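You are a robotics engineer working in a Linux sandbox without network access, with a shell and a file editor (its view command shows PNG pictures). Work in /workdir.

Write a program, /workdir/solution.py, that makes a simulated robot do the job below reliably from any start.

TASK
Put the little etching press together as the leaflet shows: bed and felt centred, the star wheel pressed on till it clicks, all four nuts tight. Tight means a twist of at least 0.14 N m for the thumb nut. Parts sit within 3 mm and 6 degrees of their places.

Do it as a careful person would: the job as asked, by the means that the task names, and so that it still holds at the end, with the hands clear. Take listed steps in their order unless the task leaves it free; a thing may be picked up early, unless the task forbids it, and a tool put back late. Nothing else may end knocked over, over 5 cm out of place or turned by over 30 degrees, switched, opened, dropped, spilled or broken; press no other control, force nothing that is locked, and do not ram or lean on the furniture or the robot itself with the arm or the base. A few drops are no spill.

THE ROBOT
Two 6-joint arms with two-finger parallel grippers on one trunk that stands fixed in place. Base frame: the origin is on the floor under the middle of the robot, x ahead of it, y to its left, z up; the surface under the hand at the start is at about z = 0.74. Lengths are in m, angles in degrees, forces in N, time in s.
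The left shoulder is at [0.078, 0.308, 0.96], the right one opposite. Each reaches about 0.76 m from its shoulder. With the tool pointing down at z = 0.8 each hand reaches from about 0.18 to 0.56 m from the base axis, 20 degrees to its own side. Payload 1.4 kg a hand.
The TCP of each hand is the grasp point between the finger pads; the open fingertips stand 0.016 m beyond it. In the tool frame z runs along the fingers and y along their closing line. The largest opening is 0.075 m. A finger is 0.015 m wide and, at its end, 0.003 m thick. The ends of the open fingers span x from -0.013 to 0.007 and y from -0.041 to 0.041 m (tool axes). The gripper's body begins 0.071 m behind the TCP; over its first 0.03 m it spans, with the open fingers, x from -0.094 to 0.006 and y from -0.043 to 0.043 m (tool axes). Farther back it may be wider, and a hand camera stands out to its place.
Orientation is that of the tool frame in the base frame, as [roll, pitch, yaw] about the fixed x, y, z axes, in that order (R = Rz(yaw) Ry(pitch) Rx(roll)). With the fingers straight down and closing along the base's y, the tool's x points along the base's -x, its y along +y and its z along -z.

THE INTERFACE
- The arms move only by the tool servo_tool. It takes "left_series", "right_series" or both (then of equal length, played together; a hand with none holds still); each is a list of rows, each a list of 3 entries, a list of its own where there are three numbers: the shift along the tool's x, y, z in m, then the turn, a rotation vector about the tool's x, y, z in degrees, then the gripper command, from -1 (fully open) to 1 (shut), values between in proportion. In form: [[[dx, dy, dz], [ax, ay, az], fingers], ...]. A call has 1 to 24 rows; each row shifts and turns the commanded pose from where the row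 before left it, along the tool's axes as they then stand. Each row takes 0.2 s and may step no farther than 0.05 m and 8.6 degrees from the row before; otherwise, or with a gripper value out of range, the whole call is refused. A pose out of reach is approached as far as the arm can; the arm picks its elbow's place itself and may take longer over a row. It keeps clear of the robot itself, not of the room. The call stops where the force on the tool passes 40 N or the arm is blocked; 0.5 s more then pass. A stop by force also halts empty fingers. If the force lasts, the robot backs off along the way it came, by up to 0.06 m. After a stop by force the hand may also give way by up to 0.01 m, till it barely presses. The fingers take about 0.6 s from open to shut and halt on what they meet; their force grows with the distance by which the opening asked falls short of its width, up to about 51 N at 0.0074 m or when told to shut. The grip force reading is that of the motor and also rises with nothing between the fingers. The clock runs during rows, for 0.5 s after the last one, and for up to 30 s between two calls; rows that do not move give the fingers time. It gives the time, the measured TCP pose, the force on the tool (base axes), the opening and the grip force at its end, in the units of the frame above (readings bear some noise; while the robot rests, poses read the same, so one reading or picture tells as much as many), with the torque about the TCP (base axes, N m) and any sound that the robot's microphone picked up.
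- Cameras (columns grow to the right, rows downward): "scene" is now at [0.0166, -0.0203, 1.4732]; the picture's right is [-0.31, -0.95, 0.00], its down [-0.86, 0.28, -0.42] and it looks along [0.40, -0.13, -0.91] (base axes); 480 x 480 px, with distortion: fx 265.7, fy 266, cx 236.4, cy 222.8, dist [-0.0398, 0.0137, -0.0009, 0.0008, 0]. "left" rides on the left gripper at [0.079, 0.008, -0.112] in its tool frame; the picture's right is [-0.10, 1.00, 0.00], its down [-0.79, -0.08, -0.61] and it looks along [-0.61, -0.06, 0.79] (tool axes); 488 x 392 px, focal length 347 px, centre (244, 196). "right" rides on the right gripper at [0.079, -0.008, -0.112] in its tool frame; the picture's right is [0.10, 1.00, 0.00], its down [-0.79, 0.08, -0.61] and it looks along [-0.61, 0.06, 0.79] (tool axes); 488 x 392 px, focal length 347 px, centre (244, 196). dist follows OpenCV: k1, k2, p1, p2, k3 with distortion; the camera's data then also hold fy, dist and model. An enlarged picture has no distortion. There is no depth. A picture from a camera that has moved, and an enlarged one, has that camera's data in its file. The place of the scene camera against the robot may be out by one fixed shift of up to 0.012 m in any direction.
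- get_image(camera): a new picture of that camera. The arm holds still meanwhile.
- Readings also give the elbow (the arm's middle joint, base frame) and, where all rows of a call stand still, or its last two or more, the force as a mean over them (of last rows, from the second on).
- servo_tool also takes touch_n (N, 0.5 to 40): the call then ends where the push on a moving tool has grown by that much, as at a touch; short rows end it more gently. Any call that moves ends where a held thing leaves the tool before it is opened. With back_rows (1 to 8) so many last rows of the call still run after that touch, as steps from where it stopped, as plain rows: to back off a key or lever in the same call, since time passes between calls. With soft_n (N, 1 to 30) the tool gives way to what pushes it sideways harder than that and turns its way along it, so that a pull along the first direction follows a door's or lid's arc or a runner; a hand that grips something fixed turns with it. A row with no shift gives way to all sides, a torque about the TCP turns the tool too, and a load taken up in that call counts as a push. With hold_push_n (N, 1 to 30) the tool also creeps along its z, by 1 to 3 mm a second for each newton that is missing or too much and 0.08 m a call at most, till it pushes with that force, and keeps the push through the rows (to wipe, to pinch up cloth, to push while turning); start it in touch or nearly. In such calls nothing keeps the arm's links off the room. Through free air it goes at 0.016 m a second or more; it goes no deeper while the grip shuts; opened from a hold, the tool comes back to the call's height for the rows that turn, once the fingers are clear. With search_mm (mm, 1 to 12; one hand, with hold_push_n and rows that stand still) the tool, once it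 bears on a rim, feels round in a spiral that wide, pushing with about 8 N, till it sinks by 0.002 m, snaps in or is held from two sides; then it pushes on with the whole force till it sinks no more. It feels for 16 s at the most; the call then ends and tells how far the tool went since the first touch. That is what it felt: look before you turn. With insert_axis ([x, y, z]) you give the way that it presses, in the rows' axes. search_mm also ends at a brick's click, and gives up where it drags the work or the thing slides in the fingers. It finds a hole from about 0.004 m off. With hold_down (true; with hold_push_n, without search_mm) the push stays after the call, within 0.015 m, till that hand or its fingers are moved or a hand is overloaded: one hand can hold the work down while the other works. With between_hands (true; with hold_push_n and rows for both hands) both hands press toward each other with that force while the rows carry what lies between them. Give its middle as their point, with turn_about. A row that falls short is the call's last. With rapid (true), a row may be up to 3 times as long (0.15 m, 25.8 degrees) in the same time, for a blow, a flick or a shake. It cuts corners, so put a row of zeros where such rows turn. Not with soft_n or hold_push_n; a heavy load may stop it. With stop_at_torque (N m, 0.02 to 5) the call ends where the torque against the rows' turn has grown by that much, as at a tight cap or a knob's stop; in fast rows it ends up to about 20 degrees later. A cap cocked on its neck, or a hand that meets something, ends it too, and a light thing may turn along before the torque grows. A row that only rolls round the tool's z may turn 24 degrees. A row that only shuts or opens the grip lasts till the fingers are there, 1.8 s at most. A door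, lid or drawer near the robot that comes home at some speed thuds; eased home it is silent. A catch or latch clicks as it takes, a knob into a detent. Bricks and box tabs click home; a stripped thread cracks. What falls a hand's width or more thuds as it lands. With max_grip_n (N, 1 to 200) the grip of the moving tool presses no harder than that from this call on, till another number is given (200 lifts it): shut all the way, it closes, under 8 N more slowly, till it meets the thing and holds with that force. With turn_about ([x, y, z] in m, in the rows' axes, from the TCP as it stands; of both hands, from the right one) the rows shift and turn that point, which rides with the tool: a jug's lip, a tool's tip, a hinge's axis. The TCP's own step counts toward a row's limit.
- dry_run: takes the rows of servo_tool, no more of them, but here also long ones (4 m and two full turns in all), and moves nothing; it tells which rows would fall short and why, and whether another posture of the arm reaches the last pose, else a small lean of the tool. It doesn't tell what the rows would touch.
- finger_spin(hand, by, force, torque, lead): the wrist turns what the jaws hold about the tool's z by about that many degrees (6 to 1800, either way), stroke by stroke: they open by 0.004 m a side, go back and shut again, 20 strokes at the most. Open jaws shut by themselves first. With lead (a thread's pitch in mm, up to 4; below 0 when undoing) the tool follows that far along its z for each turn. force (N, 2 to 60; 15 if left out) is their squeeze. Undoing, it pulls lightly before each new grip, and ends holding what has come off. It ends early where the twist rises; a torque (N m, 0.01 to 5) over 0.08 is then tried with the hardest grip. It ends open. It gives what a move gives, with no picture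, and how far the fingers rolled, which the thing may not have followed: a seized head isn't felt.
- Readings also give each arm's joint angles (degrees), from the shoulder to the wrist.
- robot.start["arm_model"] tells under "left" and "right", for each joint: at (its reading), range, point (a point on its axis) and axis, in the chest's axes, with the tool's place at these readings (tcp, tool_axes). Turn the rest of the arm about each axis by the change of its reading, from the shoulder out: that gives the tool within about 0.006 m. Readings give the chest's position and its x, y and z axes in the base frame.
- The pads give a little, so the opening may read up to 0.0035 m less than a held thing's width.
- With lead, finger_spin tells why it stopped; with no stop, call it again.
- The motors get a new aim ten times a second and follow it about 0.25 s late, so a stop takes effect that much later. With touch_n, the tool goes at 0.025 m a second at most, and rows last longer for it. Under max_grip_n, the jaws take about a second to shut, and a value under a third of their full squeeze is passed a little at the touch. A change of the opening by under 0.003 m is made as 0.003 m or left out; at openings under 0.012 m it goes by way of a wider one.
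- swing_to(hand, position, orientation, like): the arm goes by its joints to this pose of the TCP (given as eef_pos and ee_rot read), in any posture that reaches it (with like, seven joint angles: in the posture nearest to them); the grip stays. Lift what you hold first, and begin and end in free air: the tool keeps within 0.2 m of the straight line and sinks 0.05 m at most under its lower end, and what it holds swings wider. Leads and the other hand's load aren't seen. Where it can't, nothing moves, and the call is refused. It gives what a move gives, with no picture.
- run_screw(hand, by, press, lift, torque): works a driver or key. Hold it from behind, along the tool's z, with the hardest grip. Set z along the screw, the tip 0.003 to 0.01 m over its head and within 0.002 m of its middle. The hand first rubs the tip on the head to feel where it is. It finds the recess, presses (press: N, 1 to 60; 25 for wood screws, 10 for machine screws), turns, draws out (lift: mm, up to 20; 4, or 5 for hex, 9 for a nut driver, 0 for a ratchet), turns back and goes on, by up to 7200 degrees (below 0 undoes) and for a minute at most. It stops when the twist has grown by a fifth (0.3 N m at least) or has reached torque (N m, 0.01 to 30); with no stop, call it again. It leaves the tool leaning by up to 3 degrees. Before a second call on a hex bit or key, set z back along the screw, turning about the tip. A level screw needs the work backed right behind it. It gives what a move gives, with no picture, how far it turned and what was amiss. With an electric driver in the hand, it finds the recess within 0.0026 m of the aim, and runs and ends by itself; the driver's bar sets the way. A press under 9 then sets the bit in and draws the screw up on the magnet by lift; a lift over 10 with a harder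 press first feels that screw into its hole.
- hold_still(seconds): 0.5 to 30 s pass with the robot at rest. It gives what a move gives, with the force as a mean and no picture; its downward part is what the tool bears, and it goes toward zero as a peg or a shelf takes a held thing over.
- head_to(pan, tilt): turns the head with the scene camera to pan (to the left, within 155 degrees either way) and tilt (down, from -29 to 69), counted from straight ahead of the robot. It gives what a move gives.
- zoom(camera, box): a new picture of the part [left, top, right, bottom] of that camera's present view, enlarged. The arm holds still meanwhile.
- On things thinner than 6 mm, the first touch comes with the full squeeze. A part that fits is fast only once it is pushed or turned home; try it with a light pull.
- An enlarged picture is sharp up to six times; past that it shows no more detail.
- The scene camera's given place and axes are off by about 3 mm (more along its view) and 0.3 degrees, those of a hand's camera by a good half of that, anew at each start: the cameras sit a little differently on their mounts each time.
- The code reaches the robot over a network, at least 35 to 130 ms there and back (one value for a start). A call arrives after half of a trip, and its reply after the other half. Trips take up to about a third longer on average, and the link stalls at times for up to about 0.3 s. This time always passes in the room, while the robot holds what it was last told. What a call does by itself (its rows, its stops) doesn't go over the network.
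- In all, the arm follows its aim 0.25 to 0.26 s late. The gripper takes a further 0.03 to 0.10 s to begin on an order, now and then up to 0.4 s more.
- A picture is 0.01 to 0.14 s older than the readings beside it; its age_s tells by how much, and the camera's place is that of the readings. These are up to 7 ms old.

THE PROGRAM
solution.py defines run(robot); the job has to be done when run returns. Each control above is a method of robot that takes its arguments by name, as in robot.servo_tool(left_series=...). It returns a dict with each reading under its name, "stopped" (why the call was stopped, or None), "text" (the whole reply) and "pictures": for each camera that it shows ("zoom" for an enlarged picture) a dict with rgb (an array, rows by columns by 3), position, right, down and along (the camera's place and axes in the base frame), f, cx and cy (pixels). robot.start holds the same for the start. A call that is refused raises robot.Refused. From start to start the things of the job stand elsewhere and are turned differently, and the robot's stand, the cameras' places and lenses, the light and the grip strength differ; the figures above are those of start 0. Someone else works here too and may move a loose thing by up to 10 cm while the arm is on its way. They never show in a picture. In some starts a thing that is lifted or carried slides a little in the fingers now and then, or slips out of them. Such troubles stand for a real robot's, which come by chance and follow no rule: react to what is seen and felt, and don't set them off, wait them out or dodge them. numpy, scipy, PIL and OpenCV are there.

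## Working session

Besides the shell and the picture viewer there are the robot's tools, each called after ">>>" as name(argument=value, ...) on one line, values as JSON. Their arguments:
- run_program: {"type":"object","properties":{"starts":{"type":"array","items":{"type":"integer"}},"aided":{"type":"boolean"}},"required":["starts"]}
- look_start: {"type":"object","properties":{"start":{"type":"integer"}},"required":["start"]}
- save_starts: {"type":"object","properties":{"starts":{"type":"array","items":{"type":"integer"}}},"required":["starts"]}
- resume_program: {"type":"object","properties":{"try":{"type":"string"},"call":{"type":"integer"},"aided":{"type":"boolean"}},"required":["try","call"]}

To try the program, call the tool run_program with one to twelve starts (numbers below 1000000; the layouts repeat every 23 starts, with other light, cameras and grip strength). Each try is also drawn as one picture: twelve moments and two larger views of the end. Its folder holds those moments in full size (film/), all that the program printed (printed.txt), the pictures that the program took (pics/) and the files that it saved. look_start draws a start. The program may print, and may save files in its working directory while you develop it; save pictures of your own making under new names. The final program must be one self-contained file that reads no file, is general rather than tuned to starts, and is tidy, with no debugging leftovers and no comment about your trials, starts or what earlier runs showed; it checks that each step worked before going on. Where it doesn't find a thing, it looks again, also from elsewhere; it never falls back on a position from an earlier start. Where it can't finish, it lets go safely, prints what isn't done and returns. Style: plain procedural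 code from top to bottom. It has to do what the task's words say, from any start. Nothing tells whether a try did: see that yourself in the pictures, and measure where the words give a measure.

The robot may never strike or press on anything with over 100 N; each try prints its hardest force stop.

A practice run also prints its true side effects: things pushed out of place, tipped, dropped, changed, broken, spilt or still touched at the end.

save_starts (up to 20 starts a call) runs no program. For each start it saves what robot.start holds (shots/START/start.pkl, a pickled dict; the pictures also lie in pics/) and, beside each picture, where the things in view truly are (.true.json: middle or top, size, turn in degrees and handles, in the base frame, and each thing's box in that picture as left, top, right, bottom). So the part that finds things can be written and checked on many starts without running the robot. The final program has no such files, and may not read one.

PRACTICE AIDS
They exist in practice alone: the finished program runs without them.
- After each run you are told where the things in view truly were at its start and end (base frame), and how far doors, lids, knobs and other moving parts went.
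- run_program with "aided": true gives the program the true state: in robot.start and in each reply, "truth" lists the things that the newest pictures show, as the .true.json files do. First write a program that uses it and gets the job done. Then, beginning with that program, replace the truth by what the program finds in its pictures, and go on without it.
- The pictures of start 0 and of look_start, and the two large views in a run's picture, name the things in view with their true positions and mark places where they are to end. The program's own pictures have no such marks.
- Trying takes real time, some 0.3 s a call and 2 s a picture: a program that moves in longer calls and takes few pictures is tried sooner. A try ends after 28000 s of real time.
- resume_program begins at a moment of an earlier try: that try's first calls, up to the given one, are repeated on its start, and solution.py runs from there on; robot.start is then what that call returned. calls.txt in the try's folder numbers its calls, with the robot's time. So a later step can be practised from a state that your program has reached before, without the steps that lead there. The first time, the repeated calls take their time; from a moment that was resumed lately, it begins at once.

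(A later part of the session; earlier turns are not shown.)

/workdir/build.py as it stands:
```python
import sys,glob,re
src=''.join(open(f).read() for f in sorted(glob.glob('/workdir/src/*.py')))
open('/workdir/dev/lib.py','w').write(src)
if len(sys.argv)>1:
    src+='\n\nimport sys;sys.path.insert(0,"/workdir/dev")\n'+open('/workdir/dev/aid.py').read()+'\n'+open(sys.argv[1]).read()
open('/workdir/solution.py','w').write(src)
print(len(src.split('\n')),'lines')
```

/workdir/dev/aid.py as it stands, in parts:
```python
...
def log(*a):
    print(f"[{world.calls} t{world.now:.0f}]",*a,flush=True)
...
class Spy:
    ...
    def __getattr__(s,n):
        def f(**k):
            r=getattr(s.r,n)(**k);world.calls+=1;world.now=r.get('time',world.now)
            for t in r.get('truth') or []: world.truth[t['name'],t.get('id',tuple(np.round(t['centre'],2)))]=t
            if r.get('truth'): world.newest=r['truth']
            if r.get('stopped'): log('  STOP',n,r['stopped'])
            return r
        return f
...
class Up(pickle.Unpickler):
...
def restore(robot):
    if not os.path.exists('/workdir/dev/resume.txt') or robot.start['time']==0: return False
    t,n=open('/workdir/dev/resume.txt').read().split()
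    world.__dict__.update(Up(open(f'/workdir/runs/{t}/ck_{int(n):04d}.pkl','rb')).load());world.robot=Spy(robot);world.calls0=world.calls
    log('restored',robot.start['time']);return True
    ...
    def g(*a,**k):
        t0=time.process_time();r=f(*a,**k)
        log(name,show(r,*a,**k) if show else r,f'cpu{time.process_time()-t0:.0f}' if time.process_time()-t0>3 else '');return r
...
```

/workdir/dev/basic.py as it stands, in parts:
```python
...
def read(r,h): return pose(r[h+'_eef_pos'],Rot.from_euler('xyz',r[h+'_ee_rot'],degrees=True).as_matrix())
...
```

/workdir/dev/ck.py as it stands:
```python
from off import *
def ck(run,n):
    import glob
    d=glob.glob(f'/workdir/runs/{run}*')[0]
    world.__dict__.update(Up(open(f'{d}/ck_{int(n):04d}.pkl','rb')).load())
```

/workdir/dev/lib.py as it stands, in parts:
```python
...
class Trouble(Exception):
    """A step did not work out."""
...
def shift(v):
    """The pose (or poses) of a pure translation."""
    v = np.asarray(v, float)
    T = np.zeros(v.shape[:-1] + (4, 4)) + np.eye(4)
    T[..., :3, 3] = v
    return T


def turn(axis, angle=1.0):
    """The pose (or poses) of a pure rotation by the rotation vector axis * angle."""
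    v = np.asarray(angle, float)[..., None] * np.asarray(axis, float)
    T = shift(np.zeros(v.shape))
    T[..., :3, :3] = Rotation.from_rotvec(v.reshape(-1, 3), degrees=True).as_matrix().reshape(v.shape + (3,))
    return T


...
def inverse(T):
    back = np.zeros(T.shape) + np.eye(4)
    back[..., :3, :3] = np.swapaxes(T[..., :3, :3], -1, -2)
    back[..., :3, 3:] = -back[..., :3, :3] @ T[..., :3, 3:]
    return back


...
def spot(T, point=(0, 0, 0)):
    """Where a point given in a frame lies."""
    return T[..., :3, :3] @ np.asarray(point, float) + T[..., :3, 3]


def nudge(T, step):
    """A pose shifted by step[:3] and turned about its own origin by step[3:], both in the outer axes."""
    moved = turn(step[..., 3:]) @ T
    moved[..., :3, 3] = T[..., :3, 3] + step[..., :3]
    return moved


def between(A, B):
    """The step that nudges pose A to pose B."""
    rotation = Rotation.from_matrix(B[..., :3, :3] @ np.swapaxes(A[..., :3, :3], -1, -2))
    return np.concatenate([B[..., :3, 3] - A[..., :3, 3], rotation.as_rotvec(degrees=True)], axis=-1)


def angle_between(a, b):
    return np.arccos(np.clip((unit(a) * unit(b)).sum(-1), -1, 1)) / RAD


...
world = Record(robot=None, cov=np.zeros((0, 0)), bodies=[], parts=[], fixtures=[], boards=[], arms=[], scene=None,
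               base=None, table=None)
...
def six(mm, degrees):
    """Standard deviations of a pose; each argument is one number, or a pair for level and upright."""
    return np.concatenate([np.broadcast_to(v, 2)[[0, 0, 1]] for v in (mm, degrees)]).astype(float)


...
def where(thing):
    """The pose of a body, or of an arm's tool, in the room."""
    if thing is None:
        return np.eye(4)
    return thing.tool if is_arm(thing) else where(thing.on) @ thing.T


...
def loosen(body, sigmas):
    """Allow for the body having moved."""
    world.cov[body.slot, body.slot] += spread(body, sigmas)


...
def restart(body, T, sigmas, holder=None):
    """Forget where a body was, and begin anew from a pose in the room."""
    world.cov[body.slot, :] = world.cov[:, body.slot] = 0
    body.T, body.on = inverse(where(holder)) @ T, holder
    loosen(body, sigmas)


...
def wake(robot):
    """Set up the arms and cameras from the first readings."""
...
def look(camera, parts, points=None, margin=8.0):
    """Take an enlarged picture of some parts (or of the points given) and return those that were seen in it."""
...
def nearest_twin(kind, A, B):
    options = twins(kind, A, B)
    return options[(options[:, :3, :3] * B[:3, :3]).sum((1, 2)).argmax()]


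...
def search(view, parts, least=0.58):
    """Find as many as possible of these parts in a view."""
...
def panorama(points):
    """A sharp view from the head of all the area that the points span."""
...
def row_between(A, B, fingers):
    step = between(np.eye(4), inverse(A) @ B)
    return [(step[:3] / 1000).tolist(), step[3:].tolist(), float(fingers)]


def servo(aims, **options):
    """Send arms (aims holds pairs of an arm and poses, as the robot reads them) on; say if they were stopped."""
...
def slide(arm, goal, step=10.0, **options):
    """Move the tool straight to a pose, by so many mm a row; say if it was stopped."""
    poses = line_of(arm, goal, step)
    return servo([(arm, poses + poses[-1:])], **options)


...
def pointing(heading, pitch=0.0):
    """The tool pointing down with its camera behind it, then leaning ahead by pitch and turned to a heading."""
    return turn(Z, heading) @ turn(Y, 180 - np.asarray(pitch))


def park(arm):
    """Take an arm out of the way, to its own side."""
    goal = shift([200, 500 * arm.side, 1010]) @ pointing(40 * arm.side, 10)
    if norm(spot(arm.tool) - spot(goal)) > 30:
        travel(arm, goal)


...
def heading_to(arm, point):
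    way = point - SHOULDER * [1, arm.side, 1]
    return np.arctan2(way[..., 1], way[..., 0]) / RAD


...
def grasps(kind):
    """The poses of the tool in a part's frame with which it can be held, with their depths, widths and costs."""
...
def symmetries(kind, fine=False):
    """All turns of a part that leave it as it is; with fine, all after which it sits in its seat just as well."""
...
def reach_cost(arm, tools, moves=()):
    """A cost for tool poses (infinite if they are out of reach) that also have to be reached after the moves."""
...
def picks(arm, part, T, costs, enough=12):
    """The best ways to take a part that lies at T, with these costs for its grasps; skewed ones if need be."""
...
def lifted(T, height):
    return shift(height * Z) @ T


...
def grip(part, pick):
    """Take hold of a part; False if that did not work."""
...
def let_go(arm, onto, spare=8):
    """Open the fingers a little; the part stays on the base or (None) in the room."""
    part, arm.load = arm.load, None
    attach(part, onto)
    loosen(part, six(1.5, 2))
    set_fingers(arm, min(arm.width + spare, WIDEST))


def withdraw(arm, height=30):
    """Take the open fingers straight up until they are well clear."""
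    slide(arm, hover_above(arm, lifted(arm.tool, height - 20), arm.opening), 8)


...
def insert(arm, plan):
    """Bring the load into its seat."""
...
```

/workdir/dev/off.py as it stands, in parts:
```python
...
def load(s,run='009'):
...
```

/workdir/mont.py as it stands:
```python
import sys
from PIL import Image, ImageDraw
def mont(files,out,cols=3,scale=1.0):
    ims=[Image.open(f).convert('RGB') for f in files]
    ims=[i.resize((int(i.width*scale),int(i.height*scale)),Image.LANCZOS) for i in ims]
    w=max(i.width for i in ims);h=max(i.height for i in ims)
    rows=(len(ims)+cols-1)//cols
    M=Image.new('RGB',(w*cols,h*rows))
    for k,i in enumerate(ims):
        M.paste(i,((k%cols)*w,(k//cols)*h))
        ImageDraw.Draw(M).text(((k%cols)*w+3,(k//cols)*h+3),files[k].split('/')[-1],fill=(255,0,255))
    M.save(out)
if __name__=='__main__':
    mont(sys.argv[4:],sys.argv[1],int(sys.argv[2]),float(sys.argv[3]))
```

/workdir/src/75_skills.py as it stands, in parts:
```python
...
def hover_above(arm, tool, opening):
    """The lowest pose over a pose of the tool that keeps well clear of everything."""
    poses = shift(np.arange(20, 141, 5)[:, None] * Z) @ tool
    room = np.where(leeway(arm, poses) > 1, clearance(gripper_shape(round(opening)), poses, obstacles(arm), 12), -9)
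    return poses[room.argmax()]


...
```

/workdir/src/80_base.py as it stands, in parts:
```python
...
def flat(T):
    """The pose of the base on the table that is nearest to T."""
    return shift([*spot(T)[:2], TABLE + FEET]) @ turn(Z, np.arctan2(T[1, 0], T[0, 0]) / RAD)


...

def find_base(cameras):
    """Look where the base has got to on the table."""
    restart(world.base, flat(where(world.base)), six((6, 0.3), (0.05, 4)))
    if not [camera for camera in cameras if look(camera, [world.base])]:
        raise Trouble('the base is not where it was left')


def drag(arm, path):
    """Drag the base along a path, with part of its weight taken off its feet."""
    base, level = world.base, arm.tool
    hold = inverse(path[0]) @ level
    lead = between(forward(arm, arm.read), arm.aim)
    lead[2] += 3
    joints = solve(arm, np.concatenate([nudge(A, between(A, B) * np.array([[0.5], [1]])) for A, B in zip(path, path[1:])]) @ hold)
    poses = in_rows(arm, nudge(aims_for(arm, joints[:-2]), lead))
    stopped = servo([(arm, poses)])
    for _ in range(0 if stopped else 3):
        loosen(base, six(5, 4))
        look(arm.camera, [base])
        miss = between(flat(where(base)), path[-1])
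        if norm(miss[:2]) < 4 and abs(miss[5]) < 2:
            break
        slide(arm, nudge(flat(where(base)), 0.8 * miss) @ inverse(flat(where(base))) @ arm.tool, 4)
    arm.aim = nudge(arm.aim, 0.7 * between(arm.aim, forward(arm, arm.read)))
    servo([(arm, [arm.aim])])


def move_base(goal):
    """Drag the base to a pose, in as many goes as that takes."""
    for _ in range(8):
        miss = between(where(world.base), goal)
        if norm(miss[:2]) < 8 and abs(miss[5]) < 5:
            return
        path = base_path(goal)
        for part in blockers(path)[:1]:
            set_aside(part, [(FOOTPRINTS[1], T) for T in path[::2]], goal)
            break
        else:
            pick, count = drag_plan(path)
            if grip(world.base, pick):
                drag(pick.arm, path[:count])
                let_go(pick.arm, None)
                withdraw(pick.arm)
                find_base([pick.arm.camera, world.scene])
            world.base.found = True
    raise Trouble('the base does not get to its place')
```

View /tmp/m.png

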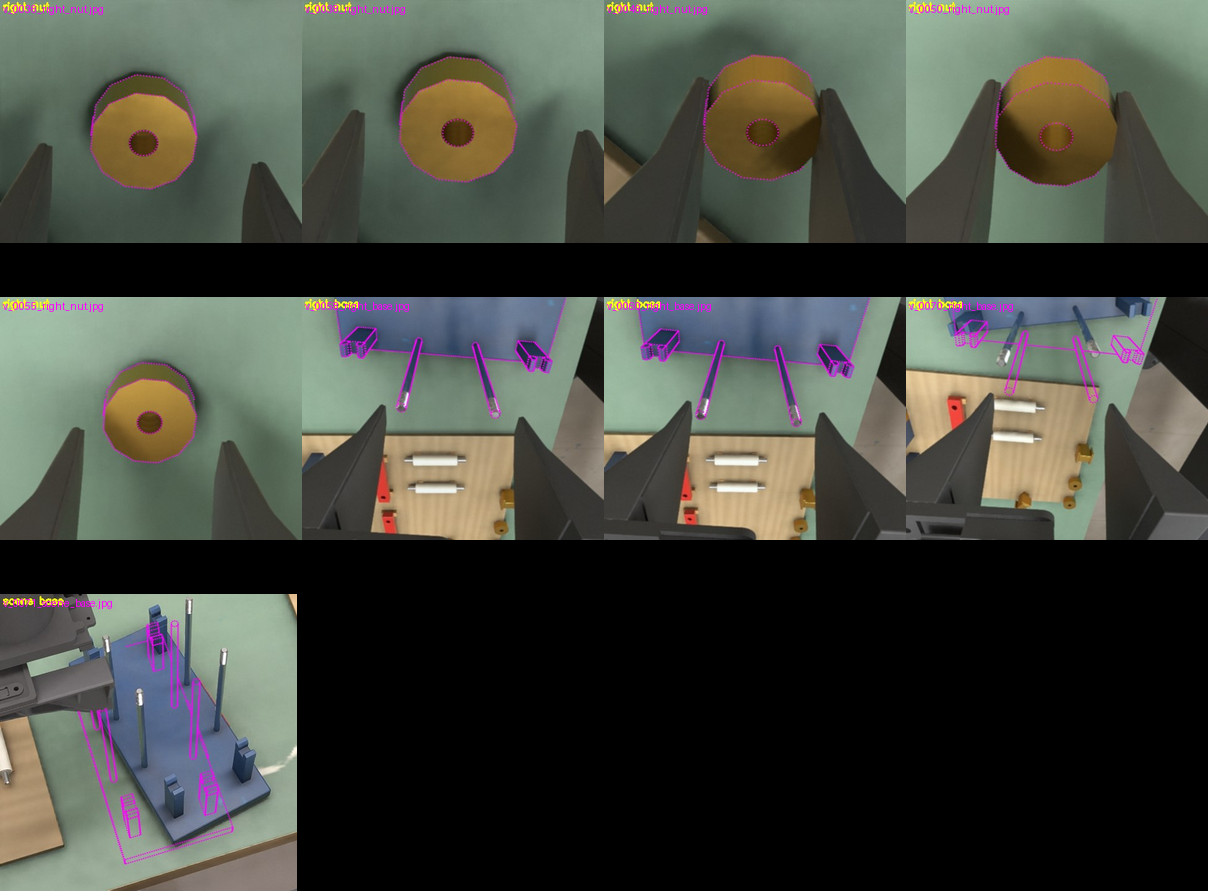

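```bash
cd /workdir && python3 - <<'E'
s=open('/workdir/src/80_base.py').read()
a=s.index('def find_base');b=s.index('def drag(')
s=s[:a]+'''def find_base(arm):
    """Look where the base has got to on the table."""
    base, expected = world.base, flat(where(world.base))
    restart(base, expected, six((6, 0.3), (0.05, 4)))
    if not look(arm.camera, [base]) or base.last.score < 0.66:
        park(arm)
        base.found = False
        search(panorama(spot(expected) + np.array(list(itertools.product(range(-200, 201, 25), range(-200, 201, 25), (0, 150))))), [base])
        if not base.found:
            raise Trouble('the base is not where it was left')
        base.T = nearest_twin('base', base.T, expected)
    look(world.scene, [base])


'''+s[b:]
s=s.replace("find_base([pick.arm.camera, world.scene])","find_base(pick.arm)")
open('/workdir/src/80_base.py','w').write(s)
E
cat > dev/x_base.py <<'E'
def see(arm,n):
    b=world.base
    loosen(b,six(4,4));look(arm.camera,[b]);look(world.scene,[b])
    log('>>',n,'base',between(np.eye(4),where(b)).round(1),'slip',between(world.h0,inverse(b.T)).round(1),'F',arm.force,world.reply[arm.name+'_torque'],f'{arm.opening:.1f}')
def trial(site,lean):
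    arm=world.arms[1];b=world.base
    global sites
    sites=lambda k:[site]
    grasps.cache_clear();g=grasps('base')
    c=picks(arm,b,where(b),g.costs+np.abs(angle_between(g.poses[:,:3,2],-Z)-lean)/3+np.abs(g.depths-8)/3)[0]
    if not grip(b,c): return
    world.h0=inverse(b.T);T0=lifted(arm.tool,3)
    P=spot(where(b))
    for n,T in (('-y',shift([0,-25,0])@T0),('+y',shift([0,15,0])@T0),('+x',shift([40,15,0])@T0),('turn',shift(P+[40,15,0])@turn(Z,25)@shift(-P)@T0),('back',T0)):
        st=slide(arm,T,3);see(arm,n)
        if st: break
    let_go(arm,None);withdraw(arm);find_base(arm)
def run(robot):
    restore(robot)
    trial(([78,35,45],Y,9.8,0),20)
    trial(([78,35,45],X,17,0),20)
    trial(([0,38,35],X,61.5,0),30)
E
python3 build.py dev/x_base.py
```

```text
2339 lines
```

>>> resume_program(try="019_start0", call=32)

```text
start 0: the program crashed; ended at 103 s after 26 calls; force stops 1, the hardest at 41 N; side effects: none; picture: runs/022_start0/film.png
truly, at the start (base frame, m): press base middle [0.382, -0.159, 0.817], turned -4.0 degrees; side cheek middle [0.555, 0.17, 0.805], turned -90.0 degrees; pressure block middle [0.381, 0.218, 0.763], turned 144.0 degrees; bridge bar middle [0.475, 0.17, 0.762], turned -90.0 degrees; guide roller middle [0.4, 0.08, 0.756], turned -90.0 degrees; side cheek middle [0.555, 0.06, 0.805], turned -90.0 degrees; pressure block middle [0.295, 0.095, 0.763], turned -94.0 degrees; bridge bar middle [0.475, 0.06, 0.762], turned -90.0 degrees; guide roller middle [0.4, 0.028, 0.756], turned -90.0 degrees; long drive roller middle [0.38, -0.327, 0.764], turned -93.0 degrees; black top roller middle [0.389, -0.389, 0.764], turned -93.0 degrees; press bed middle [0.56, -0.415, 0.762], turned -93.0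 degrees; press felt middle [0.476, -0.441, 0.759], turned -93.0 degrees; star wheel middle [0.321, -0.507, 0.765], turned 99.0 degrees; thumb nut middle [0.297, 0.223, 0.756], turned 25.0 degrees; thumb nut middle [0.295, 0.171, 0.756], turned -135.0 degrees
truly, at the end (base frame, m): press base middle [0.379, -0.174, 0.817], turned -1.0 degrees; side cheek middle [0.555, 0.17, 0.805], turned -90.0 degrees; pressure block middle [0.381, 0.218, 0.763], turned 144.0 degrees; bridge bar middle [0.475, 0.17, 0.762], turned -90.0 degrees; guide roller middle [0.4, 0.08, 0.756], turned -90.0 degrees; side cheek middle [0.555, 0.06, 0.805], turned -90.0 degrees; pressure block middle [0.295, 0.095, 0.763], turned -94.0 degrees; bridge bar middle [0.475, 0.06, 0.762], turned -90.0 degrees; guide roller middle [0.4, 0.028, 0.756], turned -90.0 degrees; long drive roller middle [0.38, -0.327, 0.764], turned -93.0 degrees; black top roller middle [0.389, -0.389, 0.764], turned -93.0 degrees; press bed middle [0.56, -0.415, 0.762], turned -93.0 degrees; press felt middle [0.476, -0.441, 0.759], turned -93.0 degrees; star wheel middle [0.321, -0.507, 0.765], turned 99.0 degrees; thumb nut middle [0.297, 0.223, 0.756], turned 25.0 degrees; thumb nut middle [0.295, 0.171, 0.756], turned -135.0 degrees
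 miss [-0.4 -0.9  0.6 -0.2  0.1 -0. ] F [-1.3 -0.2  1.5]
[48 t92] grip base right True cost 2.9 open 17.9 hold [ -78.  -39.   56. -116. -116.  -21.] lean 20 
[49 t95]    slide right miss [ 1.7 -3.6  2.2 -0.5  1.  -1.4] F [ 3.1  8.7 -5. ]
[50 t95]    see right base True 0.75 n385 s0.6 [-1.9  2.8 -2.2 -0.9  0.8  1.9] 
[51 t95]    see scene base True 0.76 n1203 s2.9 [-1.3  0.1  1.   0.4  0.2  0.5] 
[51 t95] >> -y base [ 368.8 -172.8  744.5   -0.2    0.1   -0.7] slip [-0.1 -0.5  0.3  0.8 -0.9 -2.1] F [ 3.1  8.7 -5. ] [-0.07, 0.32, 0.54] 18.1
[52 t98]   STOP servo_tool stopped in row 13 (right hand): the force on the tool passed its limit at 41 N (the readings are from after the stop); the commanded pose is now the measured one
[52 t98]    slide right miss [ 1.3 30.4  5.3  7.3 -0.  -1.1] F [ 1.   3.7 -3.3]
[53 t98]    see right base False 0.49 n369 s1.1 [ 1.5  3.2  2.8  3.8 -1.1 -0.9] 
[54 t98]    see scene base False 0.46 n1151 s0.5 [ 2.2  0.5  1.3  0.7 -1.2  0.2] 
[54 t98] >> +y base [ 368.4 -175.8  735.6   -8.3    0.9   -1.1] slip [-0.1 -0.5  0.3  0.8 -0.9 -2.1] F [ 1.   3.7 -3.3] [0.15, 0.19, 0.23] 18.1
[56 t103]    slide right miss [ 0.9  0.2  0.5  0.  -0.   0. ] F [ 2.   0.1 -0.6]
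[57 t103]    see right base True 0.78 n473 s1.2 [ 0.9  5.4  0.5 -0.  -0.1  0.3] 
[58 t103]    see scene base True 0.76 n1158 s2.8 [-0.5 -1.5  1.3 -0.1  0.1 -0.2] 
Traceback (most recent call last):
  File "solution.py", line 2338, in run
    trial(([0,38,35],X,61.5,0),30)
    ~~~~~^^^^^^^^^^^^^^^^^^^^^^^^^
  File "solution.py", line 2327, in trial
    if not grip(b,c): return
           ~~~~^^^^^
  File "solution.py", line 2304, in g
    t0=time.process_time();r=f(*a,**k)
                             ~^^^^^^^^
  File "solution.py", line 1909, in grip
    if not reach_for(part, pick):
           ~~~~~~~~~^^^^^^^^^^^^
  File "solution.py", line 1880, in reach_for
    travel(arm, hover_above(arm, target(), opening))
    ~~~~~~^^^^^^^^^^^^^^^^^^^^^^^^^^^^^^^^^^^^^^^^^^
  File "solution.py", line 1292, in travel
    poses = in_rows(arm, aims_for(arm, route(arm, goal)))
                                       ~~~~~^^^^^^^^^^^
  File "solution.py", line 1230, in route
    raise Trouble(f'no free way for the {arm.name} arm')
<run_path>.Trouble: no free way for the right arm
```

```bash
cd /workdir && grep -E ">>|grip|STOP|Error|Trouble" runs/022_start0/printed.txt | cut -c1-220
```

```text
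[40 t80] grip base right False cost 4.1 open 27.7 hold [-84. -35.  51.   0. 150.  -0.] lean 31 
[48 t92] grip base right True cost 2.9 open 17.9 hold [ -78.  -39.   56. -116. -116.  -21.] lean 20 
[51 t95] >> -y base [ 368.8 -172.8  744.5   -0.2    0.1   -0.7] slip [-0.1 -0.5  0.3  0.8 -0.9 -2.1] F [ 3.1  8.7 -5. ] [-0.07, 0.32, 0.54] 18.1
[52 t98]   STOP servo_tool stopped in row 13 (right hand): the force on the tool passed its limit at 41 N (the readings are from after the stop); the commanded pose is now the measured one
[54 t98] >> +y base [ 368.4 -175.8  735.6   -8.3    0.9   -1.1] slip [-0.1 -0.5  0.3  0.8 -0.9 -2.1] F [ 1.   3.7 -3.3] [0.15, 0.19, 0.23] 18.1
    if not grip(b,c): return
  File "solution.py", line 1909, in grip
    raise Trouble(f'no free way for the {arm.name} arm')
<run_path>.Trouble: no free way for the right arm
```

```bash
cd /workdir && head -22 runs/022_start0/printed.txt | cut -c1-170; python3 mont.py /tmp/m.png 4 0.62 runs/022_start0/v_00*.jpg
```

```text
[32 t69] restored 69.5
[34 t73]    see right base True 0.77 n905 s3.5 [ 3.5  2.3  4.  -0.1 -0.4 -0.2] 
[35 t75]    slide right miss [-0.2 -1.  -1.3 -0.1  0.1 -0.2] F [ 0.3 -0.3  1.3]
[36 t75]    see right base True 0.77 n813 s1.6 [-1.1 -0.1  0.7 -0.  -0.  -0.1] 
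[37 t76]    slide right miss [-1.3 -0.6 -0.4  0.   0.2 -0.3] F [-0.3 -0.1  1.4]
[38 t77]    slide right miss [-1.1 -0.1 -0.3  0.1  0.2 -0.2] F [ 1.3  1.5 -1.1]
[39 t79]    slide right miss [ -0.    1.7 -18.5   0.3   0.    0. ] F [0.7 0.2 1.9]
[40 t80]    slide right miss [-1.8 -1.1  1.5 -0.3  0.5 -0. ] F [ 1.1 -0.2 -3. ]
[40 t80] grip base right False cost 4.1 open 27.7 hold [-84. -35.  51.   0. 150.  -0.] lean 31 
[42 t85]    see right base True 0.76 n707 s0.5 [-1.9 -0.6 -0.2 -0.1  0.2  0. ] 
[43 t87]    slide right miss [ 1.4  1.3 -0.9  0.  -0.4  0.3] F [-0.1 -0.1  1.3]
[44 t87]    see right base True 0.77 n531 s2.0 [-1.2 -0.2 -0.9 -0.1  0.1 -0.1] 
[45 t88]    slide right miss [-0.   0.5  0.2 -0.1 -0.5  0.3] F [-1.9 -0.7 -0.2]
[46 t90]    slide right miss [-1.3 -1.  -2.1 -0.2  0.2 -0.1] F [-0.7 -0.8  0.5]
[47 t91]    slide right miss [-0.4 -0.9  0.6 -0.2  0.1 -0. ] F [-1.3 -0.2  1.5]
[48 t92] grip base right True cost 2.9 open 17.9 hold [ -78.  -39.   56. -116. -116.  -21.] lean 20 
[49 t95]    slide right miss [ 1.7 -3.6  2.2 -0.5  1.  -1.4] F [ 3.1  8.7 -5. ]
[50 t95]    see right base True 0.75 n385 s0.6 [-1.9  2.8 -2.2 -0.9  0.8  1.9] 
[51 t95]    see scene base True 0.76 n1203 s2.9 [-1.3  0.1  1.   0.4  0.2  0.5] 
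[51 t95] >> -y base [ 368.8 -172.8  744.5   -0.2    0.1   -0.7] slip [-0.1 -0.5  0.3  0.8 -0.9 -2.1] F [ 3.1  8.7 -5. ] [-0.07, 0.32, 0.54] 18.1
[52 t98]   STOP servo_tool stopped in row 13 (right hand): the force on the tool passed its limit at 41 N (the readings are from after the stop); the commanded pose is no
[52 t98]    slide right miss [ 1.3 30.4  5.3  7.3 -0.  -1.1] F [ 1.   3.7 -3.3]
```

View /tmp/m.png

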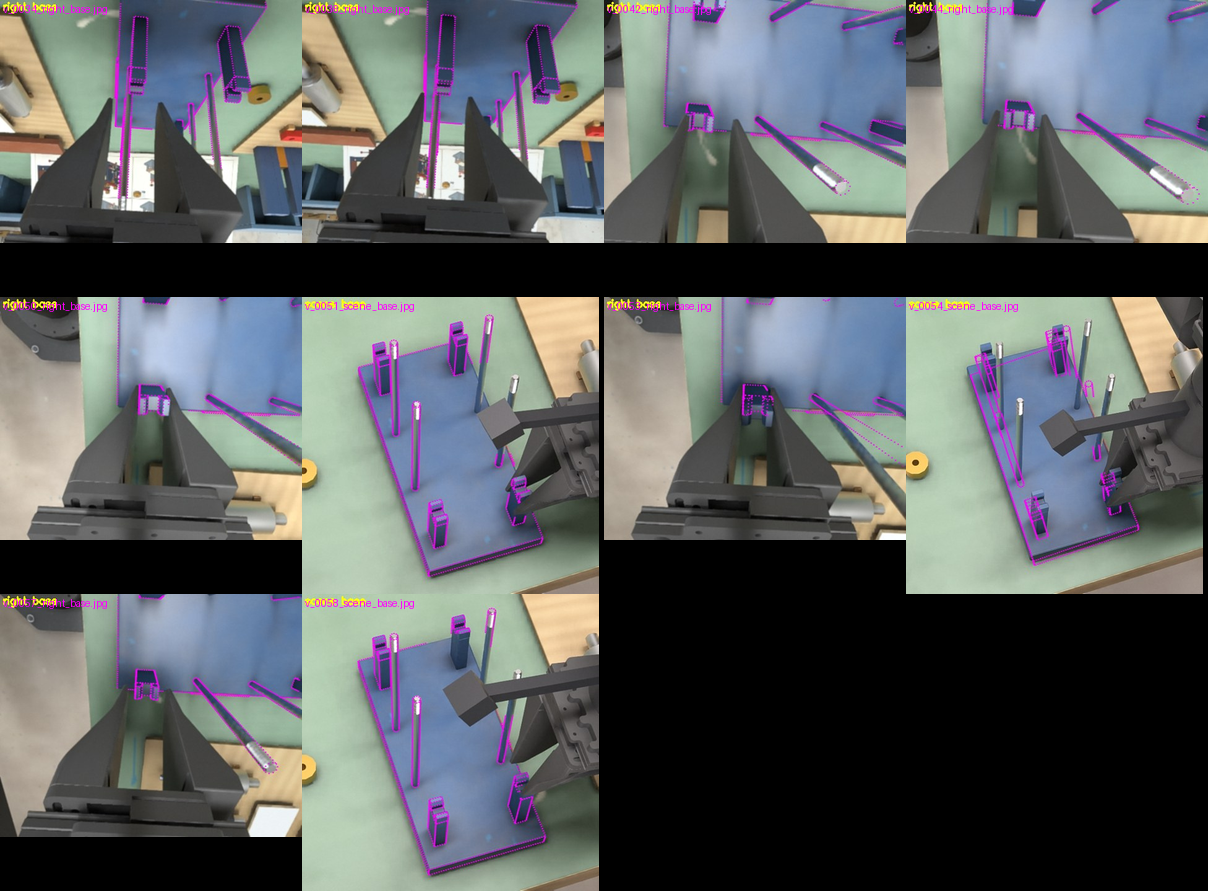

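```bash
cd /workdir && sed -i 's/np.arange(20, 141, 5)/np.arange(20, 176, 5)/' src/75_skills.py && python3 - <<'E'
s=open('/workdir/dev/aid.py').read()
s=s.replace("""            if r.get('stopped'): log('  STOP',n,r['stopped'])
""","""            if r.get('stopped'): log('  STOP',n,r['stopped'].split('; the commanded')[0].replace('the force on the tool changed by as much as was asked','touch'))
            keys=('time:','left_','right_','chest','head pan','stopped')
            extra=[l for l in r['text'].split('\\n') if l.strip() and not l.startswith(keys)]
            if n!='zoom' and extra: log('  TEXT',n,' | '.join(extra)[:400])
""")
open('/workdir/dev/aid.py','w').write(s)
s=open('/workdir/dev/x_base.py').read()
s=s.replace("T0=lifted(arm.tool,3)","T0=lifted(arm.tool,9);slide(arm,T0,3);see(arm,'up');A=arm.aim;R=arm.tool")
s=s.replace("st=slide(arm,T,3)","st=servo([(arm,nudge(arm.aim,between(arm.aim,T@inverse(T0)@A)*np.linspace(0.1,1,10)[:,None]))])")
s=s.replace("""    trial(([78,35,45],Y,9.8,0),20)
    trial(([78,35,45],X,17,0),20)
    trial(([0,38,35],X,61.5,0),30)
""","""    trial(([0,38,32],X,61.5,0),35)
    trial(([78,35,45],Y,9.8,0),20)
""")
open('/workdir/dev/x_base.py','w').write(s)
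E
python3 build.py dev/x_base.py
```

```text
2341 lines
```

>>> resume_program(try="019_start0", call=32)

```text
start 0: the program ran to its end; ended at 127 s after 39 calls; force stops 0; side effects: none; picture: runs/023_start0/film.png
truly, at the start (base frame, m): press base middle [0.382, -0.159, 0.817], turned -4.0 degrees; side cheek middle [0.555, 0.17, 0.805], turned -90.0 degrees; pressure block middle [0.381, 0.218, 0.763], turned 144.0 degrees; bridge bar middle [0.475, 0.17, 0.762], turned -90.0 degrees; guide roller middle [0.4, 0.08, 0.756], turned -90.0 degrees; side cheek middle [0.555, 0.06, 0.805], turned -90.0 degrees; pressure block middle [0.295, 0.095, 0.763], turned -94.0 degrees; bridge bar middle [0.475, 0.06, 0.762], turned -90.0 degrees; guide roller middle [0.4, 0.028, 0.756], turned -90.0 degrees; long drive roller middle [0.38, -0.327, 0.764], turned -93.0 degrees; black top roller middle [0.389, -0.389, 0.764], turned -93.0 degrees; press bed middle [0.56, -0.415, 0.762], turned -93.0 degrees; press felt middle [0.476, -0.441, 0.759], turned -93.0 degrees; star wheel middle [0.321, -0.507, 0.765], turned 99.0 degrees; thumb nut middle [0.297, 0.223, 0.756], turned 25.0 degrees; thumb nut middle [0.295, 0.171, 0.756], turned -135.0 degrees
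truly, at the end (base frame, m): press base middle [0.4, -0.192, 0.817], turned -15.0 degrees; side cheek middle [0.555, 0.17, 0.805], turned -90.0 degrees; pressure block middle [0.381, 0.218, 0.763], turned 144.0 degrees; bridge bar middle [0.475, 0.17, 0.762], turned -90.0 degrees; guide roller middle [0.4, 0.08, 0.756], turned -90.0 degrees; side cheek middle [0.555, 0.06, 0.805], turned -90.0 degrees; pressure block middle [0.295, 0.095, 0.763], turned -94.0 degrees; bridge bar middle [0.475, 0.06, 0.762], turned -90.0 degrees; guide roller middle [0.4, 0.028, 0.756], turned -90.0 degrees; long drive roller middle [0.38, -0.327, 0.764], turned -93.0 degrees; black top roller middle [0.389, -0.389, 0.764], turned -93.0 degrees; press bed middle [0.56, -0.415, 0.762], turned -93.0 degrees; press felt middle [0.476, -0.441, 0.759], turned -93.0 degrees; thumb nut middle [0.297, 0.223, 0.756], turned 25.0 degrees; thumb nut middle [0.295, 0.171, 0.756], turned -135.0 degrees; thumb nut middle [0.477, 0.244, 0.749], turned -13.0 degrees
7 -5.8] 
[54 t100] >> +x base [ 384.1 -169.5  744.    -0.2    0.2   -3.3] slip [ 0.8 11.3 -4.2 -6.4  2.3  4.6] F [-12.1  -4.7  -0.4] [-0.06, -0.39, 0.37] 61.7
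[55 t103]   TEXT servo_tool right joints allow a turn about the tool's z of: [50.0, -190.0]
[56 t103]    see right base False 0.34 n637 s1.3 [ 5.7  0.9 -4.8 -0.3 -0.6 -3. ] 
[57 t103]    see scene base False 0.45 n1286 s1.7 [ 5.3  4.5 -3.3 -0.6 -0.7 -4.8] 
[57 t103] >> turn base [ 411.3 -165.   748.4    2.1    0.8   17.2] slip [ 0.8 11.3 -4.2 -6.4  2.3  4.6] F [-9.3 -5.9 -4.6] [0.13, -0.08, -0.28] 60.1
[58 t107]   TEXT servo_tool right joints allow a turn about the tool's z of: [20.0, -220.0]
[59 t107]    see right base False 0.40 n634 s0.9 [-0.1 -2.9 -2.8 -0.2  2.  -3.2] 
[60 t107]    see scene base True 0.70 n1072 s1.9 [ 2.7 -8.5 -6.1 -1.8  4.7 -5.5] 
[60 t107] >> back base [ 389.9 -187.8  745.7   -0.5   -0.9  -14.2] slip [-2.1 16.7 -1.9 -3.7 -2.2  9.8] F [ 7.5 -4.4 -5.1] [0.19, 0.65, 0.4] 60.9
[61 t109]   TEXT servo_tool right joints allow a turn about the tool's z of: [20.0, -220.0]
[62 t113]   TEXT servo_tool right joints allow a turn about the tool's z of: [20.0, -220.0]
[62 t113]    slide right miss [ 4.5 -1.9  0.4 -0.7 -1.2 -0.1] F [ 1.  -0.8 -2. ]
[63 t113]    see right base True 0.72 n755 s1.4 [ 2.8 -1.5  0.2  0.1 -0.2 -0.8] 
[64 t113]    see scene base True 0.76 n1403 s2.9 [-1.4 -0.1  2.  -0.1  0.2  0.1] 
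[65 t120]   TEXT servo_tool right joints allow a turn about the tool's z of: [80.0, -170.0]
[66 t121]   TEXT servo_tool right joints allow a turn about the tool's z of: [80.0, -170.0]
[67 t121]    see right base True 0.77 n872 s3.1 [ 2.6 -0.1  2.5 -0.3 -0.1 -0.4] 
[68 t122]   TEXT servo_tool right joints allow a turn about the tool's z of: [80.0, -170.0]
[68 t122]    slide right miss [-0.5 -1.   0.5  0.1 -0.1 -0.2] F [-0.4 -0.8  0.6]
[69 t122]    see right base True 0.75 n808 s2.3 [-1.6  0.5  0.6 -0.1  0.   0.1] 
[70 t125]   TEXT servo_tool right hand out of reach, approached as far as the arm can: row 9 (row 9: the arm would meet the robot's body; short by 0.004 m and 0.0 degrees) | right joints allow a turn about the tool's z of: [80.0, 0.0]
[70 t125]    slide right miss [-1.1  0.3 -9.1  0.2  0.2 -0.1] F [-0.7  0.   2.1]
[71 t127]   TEXT servo_tool right joints allow a turn about the tool's z of: [80.0, -170.0]
[71 t127]    slide right miss [-0.6 -1.2  1.1 -0.   0.3 -0.2] F [ 1.3 -0.6 -1.4]
[71 t127] grip base right False cost 4.1 open 27.8 hold [-84. -35.  51.   0. 150.  -0.] lean 30
```

```bash
cd /workdir && grep -E ">>|grip|STOP|Error|Trouble|TEXT" runs/023_start0/printed.txt | cut -c1-320
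```

```text
[33 t74]   TEXT servo_tool right joints allow a turn about the tool's z of: [20.0, -220.0]
[35 t76]   TEXT servo_tool right joints allow a turn about the tool's z of: [20.0, -220.0]
[37 t77]   TEXT servo_tool right joints allow a turn about the tool's z of: [20.0, -220.0]
[38 t82]   TEXT servo_tool right joints allow a turn about the tool's z of: [20.0, -220.0]
[39 t85]   TEXT servo_tool right joints allow a turn about the tool's z of: [20.0, -220.0]
[40 t86]   TEXT servo_tool right joints allow a turn about the tool's z of: [20.0, -220.0]
[41 t87]   TEXT servo_tool right joints allow a turn about the tool's z of: [20.0, -220.0]
[42 t88]   TEXT servo_tool right joints allow a turn about the tool's z of: [20.0, -220.0]
[42 t88] grip base right True cost 2.4 open 61.5 hold [  -0.  -40.   40. -110. -110.  -30.] lean 30 
[43 t90]   TEXT servo_tool right joints allow a turn about the tool's z of: [20.0, -220.0]
[45 t90] >> up base [ 373.7 -158.5  743.9   -0.1    0.    -4. ] slip [-0.4 -0.6  1.7 -1.3  0.1  0.1] F [  2.6   4.8 -12. ] [0.3, -0.11, -0.24] 61.5
[46 t93]   TEXT servo_tool right joints allow a turn about the tool's z of: [30.0, -210.0]
[48 t93] >> -y base [ 371.5 -183.9  744.1   -0.1    0.1   -3.7] slip [-0.3 -0.4  1.5 -2.9 -0.   0.3] F [-2.7  6.2 -8. ] [-0.02, -0.06, -0.19] 61.5
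[49 t96]   TEXT servo_tool right joints allow a turn about the tool's z of: [20.0, -220.0]
[51 t96] >> +y base [ 373.  -176.3  743.5   -0.2    0.1   -3.2] slip [-1.5 10.6 -2.4 -7.5 -0.1 -1.3] F [ -0.7 -18.8   8.7] [-0.21, 0.01, -0.11] 61.6
[52 t100]   TEXT servo_tool right joints allow a turn about the tool's z of: [20.0, -220.0]
[54 t100] >> +x base [ 384.1 -169.5  744.    -0.2    0.2   -3.3] slip [ 0.8 11.3 -4.2 -6.4  2.3  4.6] F [-12.1  -4.7  -0.4] [-0.06, -0.39, 0.37] 61.7
[55 t103]   TEXT servo_tool right joints allow a turn about the tool's z of: [50.0, -190.0]
[57 t103] >> turn base [ 411.3 -165.   748.4    2.1    0.8   17.2] slip [ 0.8 11.3 -4.2 -6.4  2.3  4.6] F [-9.3 -5.9 -4.6] [0.13, -0.08, -0.28] 60.1
[58 t107]   TEXT servo_tool right joints allow a turn about the tool's z of: [20.0, -220.0]
[60 t107] >> back base [ 389.9 -187.8  745.7   -0.5   -0.9  -14.2] slip [-2.1 16.7 -1.9 -3.7 -2.2  9.8] F [ 7.5 -4.4 -5.1] [0.19, 0.65, 0.4] 60.9
[61 t109]   TEXT servo_tool right joints allow a turn about the tool's z of: [20.0, -220.0]
[62 t113]   TEXT servo_tool right joints allow a turn about the tool's z of: [20.0, -220.0]
[65 t120]   TEXT servo_tool right joints allow a turn about the tool's z of: [80.0, -170.0]
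[66 t121]   TEXT servo_tool right joints allow a turn about the tool's z of: [80.0, -170.0]
[68 t122]   TEXT servo_tool right joints allow a turn about the tool's z of: [80.0, -170.0]
[70 t125]   TEXT servo_tool right hand out of reach, approached as far as the arm can: row 9 (row 9: the arm would meet the robot's body; short by 0.004 m and 0.0 degrees) | right joints allow a turn about the tool's z of: [80.0, 0.0]
[71 t127]   TEXT servo_tool right joints allow a turn about the tool's z of: [80.0, -170.0]
[71 t127] grip base right False cost 4.1 open 27.8 hold [-84. -35.  51.   0. 150.  -0.] lean 30 
```

```bash
cd /workdir && cat > /tmp/t.py <<'E'
import sys;sys.path.insert(0,'/workdir/dev')
from ck import *
import json,glob,lib
ck('019',32)
lib.sites=lambda k:[([78,35*s,z],a,w,(60-z)/20) for s in (1,-1) for z in (40,50,58) for a,w in ((X,17),(Y,9.8))]
g=grasps('base');print(len(g.costs))
poses=(symmetries('base')[:,None]@g.poses).reshape(-1,4,4);costs=np.tile(g.costs,2)
corner=(poses[:,0,3]>0)*2+(poses[:,1,3]>0)
for s in range(20):
    t=[t for f in glob.glob(f'/workdir/shots/{s}/pics/000_*.true.json') for t in json.load(open(f))['things'] if t['name']=='press base']
    if not t: print(s,'none');continue
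    t=t[0];B=shift([t['centre'][0]*1000,t['centre'][1]*1000,744])@turn(Z,t['yaw'])
    c=[[ (reach_cost(a,B@poses,[25*Z])+costs)[corner==k].min() for k in range(4)] for a in world.arms]
    c=np.array(c);print(s,spot(B)[:2],t['yaw'],(c[0]+c[1][::-1]).round(1))
E
python3 /tmp/t.py
```

```text
952
0 [ 382. -159.] -4.0 [1.5 0.5 inf 2.6]
1 [ 460. -132.] -164.0 [ 2.6  inf  2.2 11.5]
2 [562.   9.] 54.0 [inf inf inf 2.7]
3 [511. 103.] -76.0 [inf 1.3 inf 9.8]
4 [581.  61.] -132.0 [ 3. inf inf inf]
5 [ 474. -121.] 30.0 [inf inf inf 2.6]
6 [538. -57.] -84.0 [7.3 2.2 inf inf]
7 [ 507. -112.] 97.0 [ inf 14.7  1.5  1.2]
8 [531. -79.] -10.0 [inf 2.5 inf inf]
9 [553.  27.] 90.0 [inf inf 5.1 4.1]
10 [542. -53.] -102.0 [ 2.1 11.8  inf  inf]
11 [552.  45.] 74.0 [inf inf 7.3 3.1]
12 [ 456. -107.] -142.0 [ 2.6  inf 10.8 11.1]
13 [534. -55.] -80.0 [ 7.3  1.5 13.3  inf]
14 [572. -60.] -155.0 [3.3 inf inf inf]
15 [577.  12.] -169.0 [5.2 inf inf inf]
16 [548.  49.] 7.0 [inf inf inf 4.6]
17 [ 485. -163.] 0.0 [11.5  2.1  inf  5.3]
18 [543.  81.] -179.0 [inf inf inf inf]
19 [513.  97.] -103.0 [1.4 7.  inf inf]
```

```bash
cd /workdir && python3 - <<'E'
s=open('/workdir/dev/aid.py').read()
s=s.replace("keys=('time:',","keys=('right joints allow','left joints allow','time:',")
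open('/workdir/dev/aid.py','w').write(s)
E
cat > dev/x_dry.py <<'E'
import re
def run(robot):
    wake(robot);arm=world.arms[1];out=[]
    for y,z,pitch,roll in itertools.product((-450,-300,-190,-60),(765,820,900),(-20,0,30,50),(0,90,-90)):
        poses=[shift([x,y,z])@pointing(heading_to(arm,np.array([300,y,z])),pitch)@turn(Z,roll) for x in range(440,205,-10)]
        path=[arm.aim]+poses
        try: r=robot.dry_run(right_series=[row_between(A,B,-1) for A,B in zip(path,path[1:])])
        except robot.Refused as e: print(y,z,pitch,roll,'refused',e);continue
        out.append((y,z,pitch,roll,np.array(poses),r['text']))
    pickle.dump(out,open('dry.pkl','wb'))
    for o in out[::29]: print(o[:4],o[5][:600])
E
python3 build.py dev/x_dry.py
```

```text
2331 lines
```

>>> run_program(starts=[0], aided=true)

```text
start 0: the program ran to its end; ended at 9 s after 144 calls; force stops 0; side effects: none; picture: runs/024_start0/film.png
truly, at the start (base frame, m): press base middle [0.382, -0.159, 0.817], turned -4.0 degrees; side cheek middle [0.555, 0.17, 0.805], turned -90.0 degrees; pressure block middle [0.381, 0.218, 0.763], turned 144.0 degrees; bridge bar middle [0.475, 0.17, 0.762], turned -90.0 degrees; guide roller middle [0.4, 0.08, 0.756], turned -90.0 degrees; side cheek middle [0.555, 0.06, 0.805], turned -90.0 degrees; pressure block middle [0.295, 0.095, 0.763], turned -94.0 degrees; bridge bar middle [0.475, 0.06, 0.762], turned -90.0 degrees; guide roller middle [0.4, 0.028, 0.756], turned -90.0 degrees; long drive roller middle [0.38, -0.327, 0.764], turned -93.0 degrees; black top roller middle [0.389, -0.389, 0.764], turned -93.0 degrees; press bed middle [0.56, -0.415, 0.762], turned -93.0 degrees; press felt middle [0.476,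 -0.441, 0.759], turned -93.0 degrees; star wheel middle [0.321, -0.507, 0.765], turned 99.0 degrees; thumb nut middle [0.297, 0.223, 0.756], turned 25.0 degrees; thumb nut middle [0.295, 0.171, 0.756], turned -135.0 degrees
truly, at the end (base frame, m): press base middle [0.382, -0.159, 0.817], turned -4.0 degrees; side cheek middle [0.555, 0.17, 0.805], turned -90.0 degrees; pressure block middle [0.381, 0.218, 0.763], turned 144.0 degrees; bridge bar middle [0.475, 0.17, 0.762], turned -90.0 degrees; guide roller middle [0.4, 0.08, 0.756], turned -90.0 degrees; side cheek middle [0.555, 0.06, 0.805], turned -90.0 degrees; pressure block middle [0.295, 0.095, 0.763], turned -94.0 degrees; bridge bar middle [0.475, 0.06, 0.762], turned -90.0 degrees; guide roller middle [0.4, 0.028, 0.756], turned -90.0 degrees; long drive roller middle [0.38, -0.327, 0.764], turned -93.0 degrees; black top roller middle [0.389, -0.389, 0.764], turned -93.0 degrees; press bed middle [0.56, -0.415, 0.762], turned -93.0 degrees; press felt middle [0.476, -0.441, 0.759], turned -93.0 degrees; star wheel middle [0.321, -0.507, 0.765], turned 99.0 degrees; thumb nut middle [0.297, 0.223, 0.756], turned 25.0 degrees; thumb nut middle [0.295, 0.171, 0.756], turned -135.0 degrees
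(-450, 765, -20, 0) every row is in reach
(-450, 900, 0, -90) every row is in reach
(-300, 820, 50, 90) right hand would fall short: row 12, 13, 14, 15, 16, 17, 18, 19, 20, 21, 22, 23, 24 (row 12: joint 3 at its end (1 is at the shoulder); short by 0.007 m and 0.0 degrees; no clear posture reaches the last pose from here)
(-190, 820, 0, 0) every row is in reach
(-60, 765, 30, -90) right hand would fall short: row 17, 18, 19, 20, 21, 22, 23, 24 (row 17: the arm would meet the robot's body; short by 0.011 m and 0.0 degrees; no clear posture reaches the last pose from here)
```

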